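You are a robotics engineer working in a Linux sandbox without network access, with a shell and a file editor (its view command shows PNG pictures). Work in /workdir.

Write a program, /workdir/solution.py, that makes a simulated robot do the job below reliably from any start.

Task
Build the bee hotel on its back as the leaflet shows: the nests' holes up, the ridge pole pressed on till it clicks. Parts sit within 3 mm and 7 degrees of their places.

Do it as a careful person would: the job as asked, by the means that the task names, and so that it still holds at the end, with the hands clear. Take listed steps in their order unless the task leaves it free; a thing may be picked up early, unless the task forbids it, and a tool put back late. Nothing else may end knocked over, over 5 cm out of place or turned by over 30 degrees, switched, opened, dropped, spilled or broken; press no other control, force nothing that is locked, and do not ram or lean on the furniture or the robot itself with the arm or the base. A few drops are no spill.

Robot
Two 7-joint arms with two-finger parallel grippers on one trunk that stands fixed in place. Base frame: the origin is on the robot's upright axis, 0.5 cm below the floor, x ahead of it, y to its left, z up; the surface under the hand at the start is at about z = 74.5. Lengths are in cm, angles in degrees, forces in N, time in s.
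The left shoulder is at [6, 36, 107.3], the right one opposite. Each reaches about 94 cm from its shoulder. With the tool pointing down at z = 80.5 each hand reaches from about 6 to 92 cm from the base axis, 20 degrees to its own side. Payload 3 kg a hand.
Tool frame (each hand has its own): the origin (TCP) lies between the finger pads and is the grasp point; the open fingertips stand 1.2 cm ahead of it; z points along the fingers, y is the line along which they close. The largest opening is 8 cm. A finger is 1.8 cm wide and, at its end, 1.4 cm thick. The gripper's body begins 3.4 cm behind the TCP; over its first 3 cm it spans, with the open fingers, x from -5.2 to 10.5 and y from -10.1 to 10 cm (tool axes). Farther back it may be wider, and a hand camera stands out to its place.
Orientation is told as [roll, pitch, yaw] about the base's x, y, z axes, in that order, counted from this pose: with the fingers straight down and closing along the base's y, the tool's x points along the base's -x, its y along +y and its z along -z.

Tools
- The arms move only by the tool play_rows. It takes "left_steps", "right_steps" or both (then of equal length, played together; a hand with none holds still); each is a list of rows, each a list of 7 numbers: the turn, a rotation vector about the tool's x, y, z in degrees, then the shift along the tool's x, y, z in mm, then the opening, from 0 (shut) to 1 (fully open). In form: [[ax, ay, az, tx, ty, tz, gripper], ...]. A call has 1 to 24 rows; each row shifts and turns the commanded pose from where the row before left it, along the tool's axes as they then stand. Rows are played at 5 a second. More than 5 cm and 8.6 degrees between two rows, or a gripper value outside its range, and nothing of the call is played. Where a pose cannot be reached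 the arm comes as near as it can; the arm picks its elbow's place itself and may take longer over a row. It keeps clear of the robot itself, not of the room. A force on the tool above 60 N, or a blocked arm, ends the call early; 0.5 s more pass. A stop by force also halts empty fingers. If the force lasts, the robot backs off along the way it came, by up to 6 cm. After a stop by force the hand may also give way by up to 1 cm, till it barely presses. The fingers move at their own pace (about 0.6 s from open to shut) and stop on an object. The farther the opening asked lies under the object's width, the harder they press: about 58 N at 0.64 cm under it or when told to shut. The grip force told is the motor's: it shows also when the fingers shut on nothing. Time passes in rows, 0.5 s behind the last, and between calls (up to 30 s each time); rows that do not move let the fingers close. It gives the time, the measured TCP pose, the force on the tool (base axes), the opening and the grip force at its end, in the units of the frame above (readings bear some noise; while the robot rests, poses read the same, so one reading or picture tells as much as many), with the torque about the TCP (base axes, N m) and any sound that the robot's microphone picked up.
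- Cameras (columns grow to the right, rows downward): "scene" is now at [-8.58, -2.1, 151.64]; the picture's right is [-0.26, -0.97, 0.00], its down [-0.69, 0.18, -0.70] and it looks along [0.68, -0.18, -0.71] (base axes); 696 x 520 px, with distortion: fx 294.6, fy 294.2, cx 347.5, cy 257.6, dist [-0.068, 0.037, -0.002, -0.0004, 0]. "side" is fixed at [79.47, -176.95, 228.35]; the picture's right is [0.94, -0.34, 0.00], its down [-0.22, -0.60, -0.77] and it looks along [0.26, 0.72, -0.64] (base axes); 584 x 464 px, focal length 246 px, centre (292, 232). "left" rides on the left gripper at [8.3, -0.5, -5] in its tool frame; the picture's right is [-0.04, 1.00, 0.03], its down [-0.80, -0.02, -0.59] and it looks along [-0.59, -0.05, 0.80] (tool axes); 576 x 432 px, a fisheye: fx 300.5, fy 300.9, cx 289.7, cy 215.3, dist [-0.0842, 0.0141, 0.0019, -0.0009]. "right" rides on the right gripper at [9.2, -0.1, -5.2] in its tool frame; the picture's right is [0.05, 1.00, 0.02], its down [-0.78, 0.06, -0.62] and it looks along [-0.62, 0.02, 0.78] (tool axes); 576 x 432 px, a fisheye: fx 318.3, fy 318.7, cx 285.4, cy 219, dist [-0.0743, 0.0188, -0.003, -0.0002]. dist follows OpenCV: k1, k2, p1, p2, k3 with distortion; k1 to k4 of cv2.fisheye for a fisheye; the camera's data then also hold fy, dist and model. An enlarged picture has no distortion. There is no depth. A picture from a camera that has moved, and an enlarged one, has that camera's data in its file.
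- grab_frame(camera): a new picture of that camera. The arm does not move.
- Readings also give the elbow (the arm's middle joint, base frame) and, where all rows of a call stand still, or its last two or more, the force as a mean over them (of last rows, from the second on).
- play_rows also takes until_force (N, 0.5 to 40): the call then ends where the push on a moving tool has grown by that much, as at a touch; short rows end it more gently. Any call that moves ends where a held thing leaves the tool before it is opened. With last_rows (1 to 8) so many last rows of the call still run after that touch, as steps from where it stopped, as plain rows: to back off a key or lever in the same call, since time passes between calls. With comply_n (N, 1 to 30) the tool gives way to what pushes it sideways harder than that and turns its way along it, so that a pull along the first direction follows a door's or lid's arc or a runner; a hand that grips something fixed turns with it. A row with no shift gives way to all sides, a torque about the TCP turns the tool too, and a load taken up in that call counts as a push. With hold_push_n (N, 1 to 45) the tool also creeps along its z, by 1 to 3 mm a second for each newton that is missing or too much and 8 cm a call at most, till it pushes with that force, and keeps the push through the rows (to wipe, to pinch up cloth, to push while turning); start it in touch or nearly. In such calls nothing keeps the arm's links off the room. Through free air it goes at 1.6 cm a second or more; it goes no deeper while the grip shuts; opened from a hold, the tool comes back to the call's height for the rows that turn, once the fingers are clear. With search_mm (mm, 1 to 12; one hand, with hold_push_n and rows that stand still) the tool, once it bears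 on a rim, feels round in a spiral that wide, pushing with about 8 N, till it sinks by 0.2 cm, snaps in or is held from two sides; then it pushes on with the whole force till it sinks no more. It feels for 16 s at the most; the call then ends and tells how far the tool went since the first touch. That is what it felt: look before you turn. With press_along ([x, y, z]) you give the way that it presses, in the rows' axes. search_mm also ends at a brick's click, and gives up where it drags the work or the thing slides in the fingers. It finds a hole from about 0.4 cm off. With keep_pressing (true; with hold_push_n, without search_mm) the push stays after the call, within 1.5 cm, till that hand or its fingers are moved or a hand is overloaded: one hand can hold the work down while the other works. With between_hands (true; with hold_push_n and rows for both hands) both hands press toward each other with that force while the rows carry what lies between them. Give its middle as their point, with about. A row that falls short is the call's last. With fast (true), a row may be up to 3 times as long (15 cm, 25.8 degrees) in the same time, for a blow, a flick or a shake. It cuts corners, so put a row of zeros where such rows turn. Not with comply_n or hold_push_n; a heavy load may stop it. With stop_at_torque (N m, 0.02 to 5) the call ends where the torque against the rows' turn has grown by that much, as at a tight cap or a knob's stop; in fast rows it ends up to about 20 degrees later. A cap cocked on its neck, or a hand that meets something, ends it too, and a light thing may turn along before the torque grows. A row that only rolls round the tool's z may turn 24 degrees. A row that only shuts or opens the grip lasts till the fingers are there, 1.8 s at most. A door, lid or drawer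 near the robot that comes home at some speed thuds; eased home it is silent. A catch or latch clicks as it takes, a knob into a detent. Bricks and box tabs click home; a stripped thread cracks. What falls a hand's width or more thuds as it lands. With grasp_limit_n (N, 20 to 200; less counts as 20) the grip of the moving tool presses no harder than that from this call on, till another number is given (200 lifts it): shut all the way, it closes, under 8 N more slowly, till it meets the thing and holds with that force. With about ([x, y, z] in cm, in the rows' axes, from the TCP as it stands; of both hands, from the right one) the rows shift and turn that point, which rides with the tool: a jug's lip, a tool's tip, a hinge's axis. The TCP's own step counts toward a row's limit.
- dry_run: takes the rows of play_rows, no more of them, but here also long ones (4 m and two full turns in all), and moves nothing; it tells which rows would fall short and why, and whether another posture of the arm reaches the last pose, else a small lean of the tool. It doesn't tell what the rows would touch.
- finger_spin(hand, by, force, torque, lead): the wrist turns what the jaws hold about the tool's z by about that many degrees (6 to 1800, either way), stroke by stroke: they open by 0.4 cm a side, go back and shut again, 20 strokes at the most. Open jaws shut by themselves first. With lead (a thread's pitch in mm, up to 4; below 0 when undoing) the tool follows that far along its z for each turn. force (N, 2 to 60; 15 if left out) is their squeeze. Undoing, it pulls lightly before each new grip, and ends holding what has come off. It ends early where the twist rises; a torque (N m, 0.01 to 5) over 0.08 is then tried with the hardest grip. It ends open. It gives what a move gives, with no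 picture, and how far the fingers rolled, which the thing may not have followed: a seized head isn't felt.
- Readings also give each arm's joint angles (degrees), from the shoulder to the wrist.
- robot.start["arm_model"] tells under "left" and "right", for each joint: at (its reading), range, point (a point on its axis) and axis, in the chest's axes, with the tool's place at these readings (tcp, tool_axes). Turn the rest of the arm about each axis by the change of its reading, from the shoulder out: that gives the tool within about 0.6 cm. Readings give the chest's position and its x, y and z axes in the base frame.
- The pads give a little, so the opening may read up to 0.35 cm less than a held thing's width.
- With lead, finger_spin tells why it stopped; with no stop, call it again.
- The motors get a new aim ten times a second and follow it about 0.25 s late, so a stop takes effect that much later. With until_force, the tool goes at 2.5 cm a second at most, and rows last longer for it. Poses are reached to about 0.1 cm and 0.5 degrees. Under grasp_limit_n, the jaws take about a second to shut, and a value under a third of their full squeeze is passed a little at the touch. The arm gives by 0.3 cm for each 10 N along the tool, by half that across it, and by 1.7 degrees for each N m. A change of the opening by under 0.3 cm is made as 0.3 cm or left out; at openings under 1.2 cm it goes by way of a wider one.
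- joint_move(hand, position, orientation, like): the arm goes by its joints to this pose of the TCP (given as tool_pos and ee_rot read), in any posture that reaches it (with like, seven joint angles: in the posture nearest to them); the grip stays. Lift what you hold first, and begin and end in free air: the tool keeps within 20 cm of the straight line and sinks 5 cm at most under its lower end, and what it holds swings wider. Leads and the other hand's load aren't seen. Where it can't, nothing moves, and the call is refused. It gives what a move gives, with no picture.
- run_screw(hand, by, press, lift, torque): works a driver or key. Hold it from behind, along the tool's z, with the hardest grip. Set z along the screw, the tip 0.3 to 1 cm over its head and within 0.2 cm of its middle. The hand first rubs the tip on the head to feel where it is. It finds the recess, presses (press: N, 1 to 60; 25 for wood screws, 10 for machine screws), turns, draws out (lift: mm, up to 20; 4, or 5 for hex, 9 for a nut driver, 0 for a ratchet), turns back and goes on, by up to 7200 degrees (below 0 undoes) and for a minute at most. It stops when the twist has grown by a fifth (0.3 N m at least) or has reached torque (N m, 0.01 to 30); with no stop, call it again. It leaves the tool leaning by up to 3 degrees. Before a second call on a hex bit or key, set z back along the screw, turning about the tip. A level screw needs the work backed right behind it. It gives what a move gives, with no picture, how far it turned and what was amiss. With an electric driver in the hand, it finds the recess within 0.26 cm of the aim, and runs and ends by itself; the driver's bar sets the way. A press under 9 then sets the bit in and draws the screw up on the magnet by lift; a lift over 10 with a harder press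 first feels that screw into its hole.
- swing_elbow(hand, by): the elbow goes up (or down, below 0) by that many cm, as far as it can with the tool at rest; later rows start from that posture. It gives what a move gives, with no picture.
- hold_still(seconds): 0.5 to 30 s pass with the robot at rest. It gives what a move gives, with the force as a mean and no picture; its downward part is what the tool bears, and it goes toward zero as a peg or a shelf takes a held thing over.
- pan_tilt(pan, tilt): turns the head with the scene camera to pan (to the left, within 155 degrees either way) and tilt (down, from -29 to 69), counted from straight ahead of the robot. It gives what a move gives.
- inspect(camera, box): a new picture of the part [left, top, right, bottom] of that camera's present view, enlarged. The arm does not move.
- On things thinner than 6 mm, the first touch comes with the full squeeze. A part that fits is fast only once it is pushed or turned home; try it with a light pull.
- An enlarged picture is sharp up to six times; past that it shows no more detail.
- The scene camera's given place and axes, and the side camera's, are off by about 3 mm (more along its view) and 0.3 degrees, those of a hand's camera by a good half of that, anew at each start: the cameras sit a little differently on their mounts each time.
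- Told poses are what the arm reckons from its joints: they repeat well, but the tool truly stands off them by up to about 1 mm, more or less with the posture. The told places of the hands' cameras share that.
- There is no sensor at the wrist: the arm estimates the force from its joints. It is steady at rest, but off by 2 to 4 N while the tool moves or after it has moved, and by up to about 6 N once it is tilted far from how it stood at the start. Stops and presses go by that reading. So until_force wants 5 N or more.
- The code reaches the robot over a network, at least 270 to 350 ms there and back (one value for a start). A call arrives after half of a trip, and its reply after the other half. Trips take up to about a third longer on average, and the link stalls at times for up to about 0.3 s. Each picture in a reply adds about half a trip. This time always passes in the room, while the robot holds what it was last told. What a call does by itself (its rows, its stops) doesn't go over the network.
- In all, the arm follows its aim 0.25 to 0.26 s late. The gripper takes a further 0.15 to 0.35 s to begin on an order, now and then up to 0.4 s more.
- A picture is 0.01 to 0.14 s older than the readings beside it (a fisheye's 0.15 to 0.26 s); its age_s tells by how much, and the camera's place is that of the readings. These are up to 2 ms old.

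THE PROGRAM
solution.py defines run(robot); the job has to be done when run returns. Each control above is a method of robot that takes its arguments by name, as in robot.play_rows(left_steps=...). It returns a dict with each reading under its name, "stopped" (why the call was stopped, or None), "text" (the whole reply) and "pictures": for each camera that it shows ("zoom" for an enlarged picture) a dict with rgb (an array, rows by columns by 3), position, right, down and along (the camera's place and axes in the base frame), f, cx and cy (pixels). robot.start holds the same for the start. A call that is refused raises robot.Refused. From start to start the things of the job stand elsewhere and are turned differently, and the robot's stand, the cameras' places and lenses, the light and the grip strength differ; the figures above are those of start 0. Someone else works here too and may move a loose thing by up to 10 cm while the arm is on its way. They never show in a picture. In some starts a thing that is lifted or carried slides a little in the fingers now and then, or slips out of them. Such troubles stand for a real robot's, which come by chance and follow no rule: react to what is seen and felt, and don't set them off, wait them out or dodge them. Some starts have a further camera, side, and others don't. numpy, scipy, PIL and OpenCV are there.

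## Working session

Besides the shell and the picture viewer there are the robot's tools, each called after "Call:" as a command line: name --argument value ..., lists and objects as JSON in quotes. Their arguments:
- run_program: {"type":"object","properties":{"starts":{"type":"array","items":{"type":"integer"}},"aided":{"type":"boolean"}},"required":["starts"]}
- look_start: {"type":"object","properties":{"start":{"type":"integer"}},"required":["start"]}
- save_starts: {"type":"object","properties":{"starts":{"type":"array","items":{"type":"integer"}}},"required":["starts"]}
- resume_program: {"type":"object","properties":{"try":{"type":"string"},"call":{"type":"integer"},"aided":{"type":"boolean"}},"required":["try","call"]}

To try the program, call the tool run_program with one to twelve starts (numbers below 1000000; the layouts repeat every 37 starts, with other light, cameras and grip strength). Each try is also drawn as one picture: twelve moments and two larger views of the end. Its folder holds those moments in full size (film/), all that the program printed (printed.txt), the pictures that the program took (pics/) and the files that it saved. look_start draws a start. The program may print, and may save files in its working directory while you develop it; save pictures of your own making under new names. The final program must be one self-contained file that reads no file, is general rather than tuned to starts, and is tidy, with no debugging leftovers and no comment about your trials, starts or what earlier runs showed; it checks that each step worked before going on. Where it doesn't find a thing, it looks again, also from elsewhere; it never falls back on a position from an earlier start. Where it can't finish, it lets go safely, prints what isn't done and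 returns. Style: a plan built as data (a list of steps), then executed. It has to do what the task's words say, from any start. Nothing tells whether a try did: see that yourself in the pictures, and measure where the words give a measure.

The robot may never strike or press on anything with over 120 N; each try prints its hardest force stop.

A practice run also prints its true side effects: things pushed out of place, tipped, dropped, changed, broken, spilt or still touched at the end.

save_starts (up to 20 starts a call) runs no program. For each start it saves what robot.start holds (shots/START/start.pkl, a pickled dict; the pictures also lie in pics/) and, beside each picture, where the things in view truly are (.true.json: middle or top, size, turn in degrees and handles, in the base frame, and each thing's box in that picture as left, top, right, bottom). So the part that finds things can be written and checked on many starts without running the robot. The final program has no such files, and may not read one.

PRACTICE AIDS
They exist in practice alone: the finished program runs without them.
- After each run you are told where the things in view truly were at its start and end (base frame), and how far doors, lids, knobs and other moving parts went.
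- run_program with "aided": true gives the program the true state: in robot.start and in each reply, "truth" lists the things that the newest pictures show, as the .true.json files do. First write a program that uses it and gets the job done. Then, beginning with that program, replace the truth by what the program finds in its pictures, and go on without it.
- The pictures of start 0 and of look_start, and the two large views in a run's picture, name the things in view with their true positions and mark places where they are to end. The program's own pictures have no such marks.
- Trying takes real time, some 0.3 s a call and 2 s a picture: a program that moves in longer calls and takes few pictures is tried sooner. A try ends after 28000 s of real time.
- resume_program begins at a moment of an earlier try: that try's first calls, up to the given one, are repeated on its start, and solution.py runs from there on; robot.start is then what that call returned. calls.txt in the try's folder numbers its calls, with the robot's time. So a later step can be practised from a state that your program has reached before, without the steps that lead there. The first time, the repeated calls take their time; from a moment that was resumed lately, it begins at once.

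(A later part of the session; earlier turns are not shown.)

```bash
cd /workdir && cat src/d_arm.py src/e_bench.py
```

```text
# ---------------------------------------------------------------------------- the arms

POINTING_DOWN = np.diag([-1.0, 1.0, -1.0, 1.0])
FINGERTIP = 1.2
FULL_OPENING = 8.0
FLANGE, WRIST_OFFSET, WRIST_RADIUS = 20.7, 8.8, 6.5
FULL_STRETCH, EASY_STRETCH, LEAST_STRETCH = 71.6, 68.5, 27.0
ROLL_RANGE = 150


class Setback(Exception):
    """Something did not go as planned, and may go better from a fresh look."""

    def __init__(self, words, thing=None):
        super().__init__(words)
        self.thing = thing


class Lost(Setback):
    """A thing is not where it was last known to be."""


@functools.lru_cache(maxsize=64)
def hand_boxes(opening):
    """The fingers, the hand's body and the wrist as (low corner, high corner) in the tool frame."""
    half = opening / 2
    finger = [((-0.9, half, -0.55), (0.9, half + 1.4, FINGERTIP)),
              ((-1.0, half + 0.3, -1.3), (1.0, half + 1.95, -0.55)),
              ((-1.1, half + 0.8, -3.4), (1.1, half + 2.65, -1.3))]
    other = [((low[0], -high[1], low[2]), (high[0], -low[1], high[2])) for low, high in finger]
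    body = [((-2.3, -10.2, -10.5), (2.3, 10.2, -3.4)), ((-5.3, -2.0, -7.5), (-2.3, 2.0, -3.6)),
            ((2.3, -2.6, -10.0), (11.2, 2.6, -3.0)), ((-5.5, -5.5, -26.0), (5.5, 5.5, -10.0))]
    return np.array(finger + other + body)


class Hand:
    """The hand as something that hides things from its own camera."""

    def __init__(self, tool, opening):
        self.tool, self.opening = tool, opening

    def hides(self, eye, points):
        eye = apply(inverse(self.tool), eye)
        rays = apply(inverse(self.tool), points) - eye
        sides = np.vstack([np.eye(3), -np.eye(3)])
        return np.any([pierced(np.c_[sides, np.r_[-high, low] - np.tile((0.05, 0.02, 0), 2)], eye, rays)
                       for low, high in hand_boxes(self.opening)[:7]], axis=0)


def lean_of(tool):
    """The rotation vector that tips a tool from straight down to where it points."""
    return unit(np.cross(-Z, tool[:3, 2])) * np.degrees(np.arccos(np.clip(-tool[2, 2], -1, 1)))


def tool_pose(position, yaw=0.0, lean=(0, 0, 0)):
    return pose(position) @ turn(lean) @ turn(Z * yaw) @ POINTING_DOWN


class Arm:
    def __init__(self, robot, side):
        self.robot, self.side, self.sign = robot, side, 1 if side == "left" else -1
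        self.reply = robot.start
        self.shoulder = np.add(robot.start["chest position"], (6, 36 * self.sign, 0))
        self.asked = FULL_OPENING
        self.lens_fix = np.eye(4)
        self.load, self.grip = None, None    # the thing held, and how
        self.gauged, self.heard_click = False, False
        self.mishaps = []                    # poses that did not work out
        self.sight = self.look()

    def read(self, name):
        return np.array(self.reply[f"{self.side}_{name}"], float)

    @property
    def opening(self):
        return float(self.read("opening"))

    @property
    def tool(self):
        axes = Rotation.from_euler("xyz", self.read("ee_rot"), degrees=True).as_matrix()
        return pose(self.read("tool_pos"), axes) @ POINTING_DOWN

    def outward(self, point):
        return unit((point - self.shoulder) * (1, 1, 0))

    def wrist(self, tool):
        way, out = tool[:3, 2], self.outward(tool[:3, 3])
        return tool[:3, 3] - FLANGE * way - WRIST_OFFSET * unit(out - out @ way * way)

    def stretch(self, tool):
        return np.linalg.norm(self.wrist(tool) - self.shoulder)

    def roll(self, tool):
        """The hand's turn about its own axis, from the middle of its range."""
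        yaw = heading(-(turn(-lean_of(tool)) @ tool)[:3, 0])
        return wrap(yaw - heading(self.outward(tool[:3, 3])) + 45 * self.sign)

    def reaches(self, tool, stretch=FULL_STRETCH):
        return LEAST_STRETCH < self.stretch(tool) < stretch and abs(self.roll(tool)) < ROLL_RANGE

    def bad_luck(self, tool):
        return sum(3.0 for other in self.mishaps if gap(tool, other) < 10 and angle_between(tool, other) < 10)

    def between(self, start, end, stride=4.0, swing=7.5):
        """Poses that lead from one pose to another, the way round that the wrist can turn."""
        first, last = (np.r_[tool[:3, 3], self.roll(tool) + heading(self.outward(tool[:3, 3])) - 45 * self.sign,
                             lean_of(tool)] for tool in (start, end))
        change = last - first
        count = int(max(np.linalg.norm(change[:3]) / stride, (abs(change[3]) + np.linalg.norm(change[4:])) / swing)) + 1
        return [tool_pose(v[:3], v[3], v[4:]) for v in np.linspace(first, last, count + 1)[1:]]

    def rows(self, waypoints, **pace):
        poses = [self.tool]
        for waypoint in waypoints:
            poses += self.between(poses[-1], waypoint, **pace)
        return [[*turn_between(a, b).tolist(), *(10 * (inverse(a) @ b)[:3, 3]).tolist(), self.asked / FULL_OPENING]
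                for a, b in zip(poses, poses[1:])]

    def play(self, rows, **options):
        """Plays the rows and lets the arm come to rest; tells whether all of them ran."""
        rows = rows + [[0.0] * 6 + [self.asked / FULL_OPENING]] * 2
        for first in range(0, len(rows), 24):
            self.reply = self.robot.play_rows(**{f"{self.side}_steps": rows[first:first + 24]}, **options)
            self.heard_click |= any(sound in str(self.reply.get("heard")) for sound in ("click", "snap"))
            if self.load:
                self.follow_load()
            if self.reply["stopped"]:
                return False
        return True

    def follow_load(self):
        load = self.load
        load.at = self.tool @ self.grip.hold
        if "left the tool" in str(self.reply["stopped"]) or self.opening < 0.3 * self.grip.clamp.width:
            self.load = None
            raise Lost(f"the {load.kind} slipped out of the fingers", load)

    def move(self, *waypoints, stride=4.0):
        """Moves through free air."""
        for way in (waypoints, waypoints[-1:]):
            if not self.play(self.rows(way, stride=stride)):
                raise Setback(f"the {self.side} arm was stopped: {self.reply['stopped']}")
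            if gap(self.tool, way[-1]) < 0.6 and angle_between(self.tool, way[-1]) < 3:
                return
            if gap(self.tool, way[-1]) > 5:
                break
        raise Setback(f"the {self.side} arm fell short")

    def unwind(self, goal):
        """Goes by the joints to a pose that points down, in the posture that the arm started in."""
        self.reply = self.robot.joint_move(hand=self.side, position=goal[:3, 3].tolist(), orientation=[0, 0, float(heading(-goal[:3, 0]))],
                                           like=list(self.robot.start[f"{self.side}_joint angles"]))
        self.play([])

    def settle(self, goal, within=0.07):
        """Moves a short way, and makes up for the play in the joints."""
        for _ in range(3):
            if gap(self.tool, goal) > within or angle_between(self.tool, goal) > 6 * within:
                self.move(goal, stride=1.0)

    def feel(self, *waypoints, force=8.0, stride=0.5):
        """Moves till the tool meets something; tells whether it got there untouched."""
        return self.play(self.rows(waypoints, stride=stride), until_force=force)

    def rise(self, by):
        self.move(shifted(self.tool, Z * by), stride=1.0)

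    def push_down(self, force, **options):
        still = [[0.0] * 6 + [self.asked / FULL_OPENING]] * 5
        self.play(still, hold_push_n=force, press_along=(-self.tool[2, :3]).tolist(), **options)

    def can_go(self, *waypoints):
        """Whether the robot itself finds these poses within reach."""
        rows = self.rows(waypoints, stride=25, swing=45)
        return len(rows) > 24 or "fall short" not in self.robot.dry_run(**{f"{self.side}_steps": rows})["text"]

    def open_to(self, opening):
        self.asked = float(np.clip(opening, 0, FULL_OPENING))
        self.play([])

    def look(self, points=None):
        """A picture from where the hand is: the whole view, or an enlargement round these points."""
        if points is None:
            picture = self.robot.grab_frame(camera=self.side)["pictures"][self.side]
        else:
            pixels = self.sight.moved_to(self.tool).project(points)
            size = np.array(self.sight.image.shape[1::-1])
            half = np.clip(np.ptp(pixels, axis=0).max() / 2 + 8, 50, 180)
            middle = np.clip((pixels.min(axis=0) + pixels.max(axis=0)) / 2, half, size - 1 - half)
            window = np.r_[middle - half, middle + half].round().astype(int).tolist()
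            picture = self.robot.inspect(camera=self.side, box=window)["pictures"]["zoom"]
        return View(picture, self, self.tool, self.opening)

    def aimed_at(self, point, distance, yaw, slant):
        """The tool pose from which the point shows clear of the fingers, seen so far off the vertical."""
        tool = tool_pose(point, yaw, (24 - slant) * turn(Z * yaw)[:3, 1])
        return tool @ pose(-self.sight.mount[:3, 3] - distance * turn(Y * -24)[:3, 2])


# ---------------------------------------------------------------------------- what is on the table

KIT = {"drilled log": 4, "cane bundle": 4, "nest block": 1, "gable block": 1, "roof board": 2,
       "green divider": 2, "white divider": 2, "ridge pole": 1}
RACKED = ("white divider", "green divider", "roof board")
NESTS = ("drilled log", "cane bundle", "nest block")
USUAL_TABLE = 74.3
WORK_AREA = np.array([(32.0, -84.0), (102.0, 76.0)])


def grid(area, spacing, heights):
    return box(*(np.arange(low, high, spacing) for low, high in area.T), heights)


def area_seen(view, height):
    points = grid(WORK_AREA, 2.0, [height])
    points = points[view.frames(view.project(points)) & (unit(view.eye - points)[:, 2] > 0.5), :2]
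    return np.array([points.min(axis=0) - 3, points.max(axis=0) + 3]) if len(points) else WORK_AREA / 9


def belief(found):
    """How well a picture bears a thing out; SURE and more means that it is there."""
    return found.edges * min(1.0, 0.3 + found.colour)


SURE = 0.42


class Bench:
    """What is known of the table and the things on it."""

    def __init__(self):
        self.shapes = make_shapes()
        self.cheeks = {kind: make_cheeks(self.shapes[kind].size) for kind in RACKED}
        self.table, self.shell, self.leaflet = USUAL_TABLE, None, None
        self.parts, self.racks = [], []
        self.footprints = np.zeros((0, 2))    # points that are known to be on the table

    def imagined(self):
        """A copy on which things can be moved in thought."""
        other = copy.copy(self)
        other.shell, other.parts = copy.copy(self.shell), [copy.copy(part) for part in self.parts]
        for part in other.parts:
            part.known_way_up = True
        return other

    def without(self, parts):
        other = copy.copy(self)
        other.parts = [part for part in self.parts if part not in parts]
        return other

    def things(self, but=None):
        things = [thing for thing in [self.shell, self.leaflet, *self.parts, *self.racks] if thing and thing is not but]
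        if but and but.kind == "hotel":
            return [thing for thing in things if thing.seat is None and thing is not self.shell]
        return things

    def hotel(self):
        """The shell with what is built in, as one thing; the nests sit too loosely to go by."""
        shape = self.shell.shape
        for part in self.parts:
            if part.seat is not None:
                shape = shape.joined(part.shape, part.seat, drawn=part.kind not in NESTS)
        return Thing("hotel", shape, self.shell.at, self.shell.scale)

    def loose(self, kind):
        """The parts of a kind that are not built in yet, those near the shell first."""
        parts = [part for part in self.parts if part.kind == kind and part.seat is None]
        return sorted(parts, key=lambda part: gap(part.at, self.shell.at))

    def missing(self):
        counts = {kind: count - sum(part.kind == kind for part in self.parts) for kind, count in KIT.items()}
        return {kind: count for kind, count in counts.items() if count}

    def in_shell(self, seat):
        return self.shell.at @ scaled(seat, self.shell.scale)

    def shift_shell(self, at):
        self.shell.at = at
        for part in self.parts:
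            if part.seat is not None:
                part.at = self.in_shell(part.seat)

    def add(self, part):
        self.parts.append(part)
        self.racks += [part.rack] if part.rack else []
        self.footprints = np.vstack([self.footprints, part.place(part.shape.corners)[:, :2]])

    def forget(self, part):
        self.parts.remove(part)
        self.racks = [rack for rack in self.racks if rack is not part.rack]

    def on_table(self, points, margin):
        sides = ConvexHull(self.footprints).equations
        return (points @ sides[:, :2].T + sides[:, 2]).max(axis=-1) < -margin

    def find_leaflet(self, views):
        """Finds the leaflet as the face that is paler all round than what lies just beyond its border."""
        depth, width, height = LEAFLET
        rim = border(rectangle(5, 5))[::4]
        inner, outer = ((rim[:, 0] + way * 0.4 * rim[:, 1] + (5, 0)) / 10 @ [(depth, 0, height), (0, width, 0)] for way in (1, -1))
        places, yaws = grid(np.array([(60, -60), (112, 50)]), 2.0, [self.table]), np.arange(-45, 46, 5)
        scores = np.zeros((len(yaws), len(places)))
        for view in views:
            pale = np.log(cv2.GaussianBlur(view.image.min(axis=2), (0, 0), 1.5) + 15)
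            for row, yaw in enumerate(yaws):
                near, far = (view.project(places[:, None] + apply(turn(Z * yaw), points)) for points in (inner, outer))
                scores[row] += np.mean(np.clip(sample(pale, near) - sample(pale, far), -0.3, 0.7) * view.frames(far), axis=1)
        row, column = np.unravel_index(scores.argmax(), scores.shape)
        if scores.max() > 0.1 * len(views):
            self.leaflet = Thing("leaflet", self.shapes["leaflet"], flat_pose(*places[column], yaws[row]), 1.0)
            fit(self.leaflet, views, play=(0.8, 0.8, 0.5, 0.1, 1.0, 2.0), scale_play=0.02)

    def find_shell(self, views):
        """Finds the shell by its square rim; once known, it is taken to have turned as little as may be."""
        shape, known, best = self.shapes["shell"], self.shell, (SURE, None)
        scales = (known.scale,) if known else (0.88, 0.92, 0.96, 1.0, 1.04, 1.08)
        spots = [(*found, view) for view in views
                 for found in spot(shape, shape.upright, view, self.table, scales, area_seen(view, self.table + RIM), 2)]
        for (_, at, scale, view), quarter in itertools.product(sorted(spots, key=lambda found: -found[0])[:4], range(4)):
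            shell = Thing("shell", shape, at @ turn(Z * 90 * quarter), scale)
            if not known or angle_between(known.at, shell.at) < 50:
                built = [part.copy(shell.at @ scaled(part.seat, scale)) for part in self.parts if part.seat is not None]
                fit(shell, [view], built, scale_play=0.0 if known else 0.02)
                if view.frames(view.project(shell.skin)).mean() > 0.85:
                    best = max(best, (belief(match(shell, view, built)), shell), key=lambda entry: entry[0])
        if best[1]:
            self.shell = known or best[1]
            self.shift_shell(best[1].at)
            self.footprints = np.vstack([self.footprints, self.shell.place(shape.corners)[:, :2]])
        return bool(best[1])

    def is_gone(self, part, views):
        """Whether the pictures show that a part is no longer where it was."""
        others, beliefs = self.things(but=part), []
        for view in views:
            if max(beliefs, default=0) < SURE and match(part, view, others).share > 0.4:
                trial = part.copy(part.at)
                fit(trial, [view], others)
                beliefs.append(belief(match(trial, view, others)))
        return max(beliefs, default=1) < SURE

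    def sightings(self, kind, view, usual):
        """What may be parts of this kind in a picture, resting as they usually do or else otherwise."""
        shape, scale = self.shapes[kind], self.shell.scale
        rests = [(shape.upright, RACK_FLOOR * scale)] * (kind in RACKED) + [(rest, 0) for rest in shape.rests[:2]]
        rests = rests[::-1] if kind == "ridge pole" else rests
        for rest, raised in rests[:1] if usual else rests[1:]:
            area = area_seen(view, self.table + rest.height)
            for score, at, _ in spot(shape, rest, view, self.table + raised, (scale,), area, KIT[kind] + 3):
                part = Thing(kind, shape, at, scale)
                if not self.taken(part):
                    part.rack = Thing("rack", self.cheeks[kind], at, scale) if raised else None
                    others = self.things() + ([part.rack] if raised else [])
                    fit(part, [view], others)
                    found = match(part, view, others)
                    if found.share > 0.4 and belief(found) > SURE:
                        yield score * belief(found), part

    def taken(self, part):
        """Whether the room that a part would take up is that of something known."""
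        core = part.middle + 0.7 * (part.skin[::7] - part.middle)
        return any(np.mean(thing.depth(core) < (-0.1 if thing.kind == "rack" else 0.15)) > 0.05 for thing in self.things())

    def find_parts(self, views):
        """Adds those of the missing parts that the pictures show; a plain shape takes more evidence."""
        for usual, kind in itertools.product((True, False), KIT):
            sightings = [found for view in views if kind in self.missing() for found in self.sightings(kind, view, usual)]
            backed = [(score + sum(more for more, other in sightings if np.linalg.norm(other.middle - part.middle) < 1.2), part)
                      for score, part in sightings]
            for evidence, part in sorted(backed, key=lambda found: -found[0]):
                enough = 0.45 if kind in NESTS and part.stands else 0.85
                if kind in self.missing() and evidence > enough and not self.taken(part):
                    self.add(part)

    def cloud(self, but=None):
        """Points on top of everything that stands on the table."""
        points = np.vstack([np.zeros((0, 3)), *(thing.skin for thing in self.things(but))])
        points = points[np.argsort(-points[:, 2])]
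        return points[np.unique(np.rint(points[:, :2] / 0.15) @ (1, 1e4), return_index=True)[1]]
```

```bash
cd /workdir && cat src/f_routes.py src/g_planner.py
```

```text
# ---------------------------------------------------------------------------- routes


def hand_points(opening, spacing=3.0):
    return np.vstack([box(*(np.linspace(a, b, int((b - a) / spacing) + 2) for a, b in zip(low, high)))
                      for low, high in hand_boxes(opening)])


BODY_CORNERS = np.vstack([box(*corners.T) for corners in hand_boxes(0)[6:]])


def raised_to(tool, level):
    return shifted(tool, Z * max(0.0, level - tool[2, 3]))


def route(bench, arm, goal):
    """Waypoints that take the hand and its load to a pose, as low as things allow and round the leaflet."""
    corner, cloud = np.array([0, -130]), bench.cloud(but=arm.load)
    movable = [part for part in bench.parts if part.seat is None and part is not arm.load and not part.rack]
    relief = np.full((160, 260), bench.table + max((part.rest.height for part in movable), default=0))

    def cells(points):
        return tuple(np.clip(np.rint(points[:, :2] - corner), 0, np.subtract(relief.shape, 1)).astype(int).T)

    np.maximum.at(relief, cells(cloud), cloud[:, 2])
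    relief = ndimage.maximum_filter(relief, 3) + 1.3
    points = hand_points(max(arm.asked, arm.opening))
    if arm.load:
        points = np.vstack([points, apply(inverse(arm.tool), arm.load.skin)])
    start, best = arm.tool, (np.inf, None)
    for bend in (0, 10, 20, 30):
        straight = arm.between(start, goal, stride=2)
        halfway = straight[len(straight) // 2]
        ends = [start, *[shifted(halfway, -bend * arm.outward(halfway[:3, 3]))] * bool(bend), goal]
        way = [tool for a, b in zip(ends, ends[1:]) for tool in arm.between(a, b, stride=1.5)]
        level = -np.inf
        for tool in way:
            placed = np.vstack([apply(tool, points), arm.wrist(tool) + box(*[(-4, -1.5, 1.5, 4)] * 2, [-WRIST_RADIUS])])
            level = max(level, tool[2, 3] + np.max(relief[cells(placed)] - placed[:, 2]))
        cost = level + 0.15 * bend + 100 * any(arm.stretch(raised_to(tool, level)) > FULL_STRETCH + 0.3 for tool in way)
        best = min(best, (cost, [raised_to(tool, level) for tool in ends] + [goal]), key=lambda entry: entry[0])
        if level < bench.table + 20 and cost < level + 50:
            break
    return best[1]


def box_gap(points, boxes, enough):
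    """How far these boxes stay from the points, up to a gap that is enough."""
    low, high = boxes.transpose(1, 0, 2)
    for k in (2, 0, 1):
        points = points[(points[:, k] > low[:, k].min() - enough) & (points[:, k] < high[:, k].max() + enough)]
    beyond = np.maximum(np.maximum(low[..., None] - points.T, points.T - high[..., None]), 0)
    return np.sqrt(np.einsum("ijk,ijk->ik", beyond, beyond).min(initial=enough ** 2))


def clearance(arm, tool, opening, cloud):
    """How far the fingers, and how far the rest of the hand, stay from these points."""
    cloud = cloud[cloud[:, 2] > min(tool[2, 3] - 4, apply(tool, BODY_CORNERS)[:, 2].min() - 1.5)]
    points, boxes = apply(inverse(tool), cloud), hand_boxes(opening)
    offsets = cloud - arm.wrist(tool)
    wrist = np.sqrt(np.einsum("ij,ij->i", offsets, offsets).min(initial=1e4)) - WRIST_RADIUS
    return box_gap(points, boxes[:6], 2.0), min(box_gap(points, boxes[6:], 2.0), wrist)


# ---------------------------------------------------------------------------- the plan

# A part's seat is in the shell's frame.  It meets its guide at the height "entry", and till then
# it comes down "aside" further out, clear of its neighbours.  It may be turned by "period".
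Step = namedtuple("Step", "kind seat period entry aside clicks", defaults=[RIM, 0.0, False])
ANY_WAY = 15

PLAN = [
    *(Step("white divider", flat_pose(0, side * PITCH / 2, FLOOR), 180) for side in (1, -1)),
    *(Step("green divider", flat_pose(side * PITCH / 2, 0, FLOOR, 90), 180) for side in (1, -1)),
    Step("nest block", flat_pose(0, 0, FLOOR), 180),
    *(Step("cane bundle", flat_pose(x, y, FLOOR), ANY_WAY) for x, y in ring(PITCH, 4)),
    *(Step("drilled log", flat_pose(x, y, FLOOR), ANY_WAY) for x, y in rectangle(PITCH, PITCH)),
    Step("gable block", flat_pose(0, GABLE_PEG[1] - GABLE_BORE, FLOOR), 360, PEG_TOP, 0.3),
    *(Step("roof board", roof_seat(side), 180, PEG_TOP, 0.3) for side in (1, -1)),
    Step("ridge pole", flat_pose(0, RIDGE_PEG, FLOOR), ANY_WAY, PEG_TOP, 0.5, clicks=True),
]

# A hold is the part's pose in the tool frame.
Grip = namedtuple("Grip", "cost arm hold clamp")
# One carry of a part: to its "seat", where it is let go so far "short" of the floor, to the other
# "hand", which takes it "next", or to a better place on the "table".
Hop = namedtuple("Hop", "cost grip to goal short next", defaults=[0.0, None])

PICK_GAP, RELEASE_GAP = 1.4, 0.6
PITCHES = (0, 12, -12, 24, -24, 33, -33, 41, -41)
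MIDDLE = np.array([54.0, 0.0])    # where both hands work at ease
MEETING_HEIGHT = 23.0


def cheapest(options):
    return min((option for option in options if option and np.isfinite(option.cost)), key=lambda option: option.cost, default=None)


@functools.lru_cache(maxsize=64)
def holds(shape, resting, scale, rough):
    """The ways to hold a part that rests in the given one of its ways: (cost, hold, clamp)."""
    rest, found = shape.rests[resting], []
    for clamp, flip, pitch in itertools.product(rest.clamps, (-90, 90), PITCHES):
        tips = np.multiply(clamp.tips, scale)
        lowest = FINGERTIP * np.cos(np.radians(pitch)) + 0.9 * abs(np.sin(np.radians(pitch)))
        height = max(tips[2] + FINGERTIP - 0.012 * abs(pitch), lowest + 0.15)
        hold = inverse(tool_pose((*tips[:2], height), clamp.yaw + flip, clamp.askew) @ turn(Y * pitch)) @ scaled(rest.pose, scale)
        if (rough or clamp.cost < ROUGH) and box_gap(apply(hold, shape.skin * scale), hand_boxes(0.0)[6:], 0.2) > 0.15:
            found.append((abs(pitch) / 15 + clamp.cost, hold, clamp))
    return found


def swung(part, grip):
    """The pose that a part takes as the jaws shut on it."""
    frame = pose((part.at @ inverse(grip.hold))[:3, 3], (part.at @ inverse(part.rest.pose))[:3, :3])
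    return nudge(np.r_[0, 0, 0, grip.clamp.askew], frame) @ part.at


class Planner:
    """Works out how to get one part from where it is toward its seat."""

    def __init__(self, bench, arms, part, keep_free=np.zeros((0, 3))):
        self.bench, self.arms, self.part = bench, arms, part
        self.cloud, self.known = np.vstack([bench.cloud(but=part), keep_free]), {}
        self.ground = cKDTree(self.cloud[:, :2])

    def room(self, at):
        """How far the part would stand from its nearest neighbour."""
        skin = self.part.copy(at).skin
        return self.ground.query(skin[::1 + len(skin) // 150, :2], distance_upper_bound=3)[0].min()

    def strain(self, arm, tool, opening):
        """How awkward a pose of the hand is; infinite if it is out of reach or there is no room."""
        key = arm.side, (tool.round(2) + 0.0).tobytes(), opening
            self.known[key] = np.inf
            if arm.reaches(tool):
                fingers, body = clearance(arm, tool, opening, self.cloud)
                body = min(body, apply(tool, BODY_CORNERS)[:, 2].min() - self.bench.table)
                if fingers > 0.03 and body > 0.3:
                    self.known[key] = (max(0, arm.stretch(tool) - EASY_STRETCH) + max(0, abs(arm.roll(tool)) - 90) / 60
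                                       + 6 * max(0, 0.45 - fingers) + max(0, 1.5 - body) + arm.bad_luck(tool))

    def strain_at(self, grip, at, clear_by):
        return self.strain(grip.arm, at @ inverse(grip.hold), min(FULL_OPENING, grip.clamp.width * self.part.scale + clear_by))

    def grips(self, at, arms=None, rough=True):
        """The grips by which the part can be taken from this pose."""
        part = self.part.copy(at)
        grips = [Grip(cost, arm, hold, clamp)
                 for cost, hold, clamp in holds(part.shape, part.resting, part.scale, rough) for arm in arms or self.arms]
        grips = [grip._replace(cost=grip.cost + self.strain_at(grip, at, PICK_GAP)) for grip in grips]
        grips = [grip for grip in grips if np.isfinite(grip.cost) and (not grip.clamp.askew.any() or self.room(swung(part, grip)) > 0.4)]
        return sorted(grips, key=lambda grip: grip.cost)

    def to_seat(self, grips, step):
        best = None
        grips = [grip for grip in grips if grip.clamp.cost < ROUGH and grip.hold[2, 2] < -0.7]
        for short, yaw in itertools.product(0.35 * np.arange(5, -1, -1), range(0, 360, step.period)):
            seat = step.seat @ turn(Z * yaw)
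            at = self.bench.in_shell(shifted(seat, Z * short))
            for grip in grips:
                if not best or grip.cost + 1.5 * short < best.cost:
                    cost = grip.cost + 1.5 * short + self.strain_at(grip, at, RELEASE_GAP)
                    best = cheapest([best, Hop(cost, grip, "seat", seat, short)])
        return best

    def to_hand(self, grips, step):
        """A lying part is turned upright in the air, where the other hand takes it from above."""
        hops = []
        for grip in grips:
            way = inverse(grip.hold)[:3, 2]
            at = flat_pose(*MIDDLE, self.bench.table + MEETING_HEIGHT, -90 * grip.arm.sign - heading(way))
            if grip.clamp.cost < ROUGH and -0.45 < way[2] < 0.25 and len(hops) < 2 and np.isfinite(self.strain_at(grip, at, PICK_GAP)):
                giver = apply(at @ inverse(grip.hold), hand_points(grip.clamp.width + PICK_GAP, spacing=0.6))
                takes = []
                for take in self.grips(at, [arm for arm in self.arms if arm is not grip.arm], rough=False)[:36]:
                    room = min(clearance(take.arm, at @ inverse(take.hold), take.clamp.width + PICK_GAP, giver))
                    takes += [take._replace(cost=take.cost + 2 * max(0, 2 - room))] * bool(room > 0.4)
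                onward = self.to_seat(takes, step)
                take = onward.grip if onward else cheapest(takes)
                if take:
                    hops.append(Hop(grip.cost + (onward.cost if onward else take.cost + 8), grip, "hand", at, next=take))
        return cheapest(hops)

    def free_spots(self, count=18):
        radius = np.linalg.norm((self.part.skin - self.part.middle)[:, :2], axis=1).max()
        spots = grid(WORK_AREA, 2.0, [0])[:, :2]
        room = self.ground.query(spots)[0]
        costs = np.linalg.norm(spots - MIDDLE, axis=1) - 4 * np.minimum(room - radius, 7)
        costs[(room < 4) | ~self.bench.on_table(spots, min(radius, 3))] = np.inf
        while np.isfinite(costs.min()) and count:
            yield spots[costs.argmin()]
            costs[np.linalg.norm(spots - spots[costs.argmin()], axis=1) < 6] = np.inf
            count -= 1

    def to_table(self, grips, onward=cheapest):
        """A free place from which the hop that onward(grips) gives is possible."""
        dead_ends = 0
        for x, y in self.free_spots() if grips else ():
            hops = []
            for yaw in range(0, 360, 20):
                at = flat_pose(x, y, self.bench.table, yaw) @ scaled(self.part.rest.pose, self.part.scale)
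                extra = 5 + angle_between(at, self.part.at) / 200
                if self.room(at) > 1.5:
                    hops.append(cheapest(Hop(grip.cost + self.strain_at(grip, at, PICK_GAP) + extra, grip, "table", at) for grip in grips[:8]))
            hops = sorted(filter(None, hops), key=lambda hop: hop.cost)[::3][:4]
            sequels = [onward(self.grips(hop.goal, rough=False)) for hop in hops]
            dead_ends += bool(hops)
            if any(sequels) or dead_ends == 5:
                return cheapest(hop._replace(cost=hop.cost + then.cost) for hop, then in zip(hops, sequels) if then)
        return None

    def aside(self, held=None):
        return self.to_table([held] if held else self.grips(self.part.at))

    def next_hop(self, step, held=None):
        grips = [held] if held else self.grips(self.part.at)
        onward = functools.partial(self.to_seat if self.part.stands else self.to_hand, step=step)
        hop = onward(grips) if self.part.known_way_up else None
        return hop if hop and (held or hop.cost < 8) else cheapest([hop, self.to_table(grips, onward)])


def next_move(bench, arms, step):
    """The part to carry next for a step, and its hop: one of the step's kind, or else a neighbour that is in its way."""
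    parts = bench.loose(step.kind)
    for part in parts:
        hop = Planner(bench, arms, part).next_hop(step)
        if hop:
            return part, hop
    for part in parts:
        if not Planner(bench, arms, part).grips(part.at):
            others = [other for other in bench.parts if other.seat is None and other.kind != step.kind]
            others = sorted(others, key=lambda other: np.linalg.norm(other.middle - part.middle))[:3]
            for some in [*([other] for other in others), others[:2], others]:
                if some and Planner(bench.without(some), arms, part).grips(part.at):
                    hop = Planner(bench, arms, some[0], some[0].skin).aside()
                    if hop:
                        return some[0], hop
    return None, None


def rehearse(bench, arms, steps):
    """What these steps would cost on an imagined bench; the nests are taken to be easy."""
    cost = 0.0
    for step in steps:
        part = None
        for _ in range(0 if step.kind in NESTS else 5):
            part, hop = next_move(bench, arms, step)
            if hop and hop.to == "hand":
                cost += hop.grip.cost + 1
                part.at = hop.goal
                hop = Planner(bench, arms, part).next_hop(step, hop.next)
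            if not hop or hop.to == "seat":
                cost += hop.cost if hop else 100
                break
            cost += hop.grip.cost + 1
            part.at = hop.goal
        for part in [part] if part and part.kind == step.kind else bench.loose(step.kind)[:1]:
            part.seat, part.at = step.seat, bench.in_shell(step.seat)
    return cost


# Sliding the shell by a wall along some poses, once the parts in the way are off the swept area.
Drag = namedtuple("Drag", "cost grip way in_the_way swept")


def floor_plan(shell):
    return ConvexHull(shell.shape.corners[:, :2] * shell.scale)


def stays(thing):
    return thing.kind in ("rack", "leaflet", *RACKED)


def shell_moves(bench, arms, steps):
    """Shifts and turns of the shell, each with a rough cost of building it there, best first."""
    shell, sides = bench.shell, floor_plan(bench.shell).equations
    moves = box(np.arange(-26, 7, 2), np.arange(-20, 25, 2), np.arange(-120, 121, 15))
    costs = 3 * moves.any(axis=1) + 0.1 * np.hypot(*moves[:, :2].T) + 0.02 * np.abs(moves[:, 2])
    middles = (shell.at[:2, 3] + moves[:, :2]) @ (1, 1j)
    spins = np.exp(1j * np.radians(heading(shell.at[:3, 0]) + moves[:, 2]))

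    def seen_from_shell(points):
        return (np.atleast_2d(points)[:, :2] @ (1, 1j) - middles[:, None]) / spins[:, None]

    def distances(point, others):
        return np.abs(seen_from_shell(others) - shell.scale * complex(*point[:2])).min(axis=1)

    for thing in filter(stays, bench.things()):
        corners = seen_from_shell(thing.place(thing.shape.corners))[..., None]
        room = (corners.real * sides[:, 0] + corners.imag * sides[:, 1] + sides[:, 2]).max(axis=2).min(axis=1)
        costs[(room < 0.3) & moves.any(axis=1)] = np.inf
    for step in steps:
        fetches = [max((np.linalg.norm((part.middle - arm.shoulder)[:2]) for part in bench.loose(step.kind)), default=0) for arm in arms]
        costs += np.min([np.interp(distances(step.seat[:3, 3], arm.shoulder), (75, 79, 80, 120), (0, 2.5, 8, 60))
                         + (fetch > max(min(fetches), 78)) * (3 if step.kind in RACKED else 0.6)
                         for arm, fetch in zip(arms, fetches)], axis=0)
        if bench.leaflet:
            costs += np.maximum(0, 11 - distances(step.seat[:3, 3], bench.leaflet.skin[bench.leaflet.shape.skin[:, 2] < 0.1][::3]))
    for pole in bench.loose("ridge pole"):
        level = pole.at @ inverse(scaled(pole.rest.pose, pole.scale))
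        hand = apply(level, box([0], np.linspace(-9, 9, 7), [0]))
        costs += np.maximum(0, 4 - np.min([distances(point, hand) for point in ring(11, 16, (0, 2))], axis=0))
    return [(costs[index], moves[index]) for index in np.argsort(costs)]


def drag_by(bench, arms, move, grips):
    """How the shell can be shifted and turned by so much, if it can."""
    shell = bench.shell
    count = int(max(np.hypot(*move[:2]) / 2, abs(move[2]) / 7.5)) + 2
    way = [shifted(shell.at, (*some[:2], 0)) @ turn(Z * some[2]) for some in np.linspace(0, move, count)[1:]]
    outline = floor_plan(shell)
    corners = np.c_[outline.points[outline.vertices], np.zeros(len(outline.vertices))]

    def room(thing, poses):
        points = thing.skin[::max(1, len(thing.shape.skin) // 150)]
        return min((apply(inverse(at), points)[:, :2] @ outline.equations[:, :2].T + outline.equations[:, 2]).max(axis=1).min() for at in poses)

    met = [thing for thing in bench.things(but=shell) if thing.seat is None and room(thing, way) < min(1.2, room(thing, [shell.at]) - 0.3)]
    if any(map(stays, met)) or not bench.on_table(apply(way[-1], corners)[:, :2], -4).all():
        return None
    others = [thing.skin for thing in bench.things(but=shell) if thing.seat is None and thing not in met]
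    for grip in grips:
        tools = [at @ inverse(grip.hold) for at in way]
        if all(grip.arm.reaches(tool) for tool in tools) and all(min(clearance(grip.arm, tool, 3, np.vstack(others))) > 0.5 for tool in tools):
            floor = shell.shape.skin[shell.shape.skin[:, 2] < 0.1][::5] * shell.scale
            return Drag(grip.cost / 2 + 2 * len(met), grip, way, met, np.vstack([apply(at, floor) for at in way]))
    return None


def rehearse_drag(bench, arms, drag, steps):
    imagined = bench.imagined()
    for part in drag.in_the_way:
        twin = imagined.parts[bench.parts.index(part)]
        hop = Planner(imagined, arms, twin, drag.swept).aside()
        if not hop:
            return np.inf
        twin.at = hop.goal
    imagined.shift_shell(drag.way[-1])
    return rehearse(imagined, arms, steps)


def plan_drag(bench, arms, steps):
    """Where the shell had best be slid so that the seats and the parts are in reach; None if it may stay."""
    grips = Planner(bench, arms, bench.shell).grips(bench.shell.at)[:30]
    moves = shell_moves(bench, arms, steps)
    least = next(cost for cost, move in moves if not move.any()) + rehearse(bench.imagined(), arms, steps) / 2
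    best, tried = None, []
    for cost, move in moves[:1500]:
        if cost + 3 > least or len(tried) == (5 if least < 50 else 12):
            break
        drag = all(np.linalg.norm((move - other) / (1, 1, 5)) > 5 for other in tried) and drag_by(bench, arms, move, grips)
        if drag and cost + drag.cost + 3 < least:
            tried.append(move)
            total = cost + drag.cost + rehearse_drag(bench, arms, drag, steps) / 2
            if total < least:
                best, least = drag, total
    return best
```

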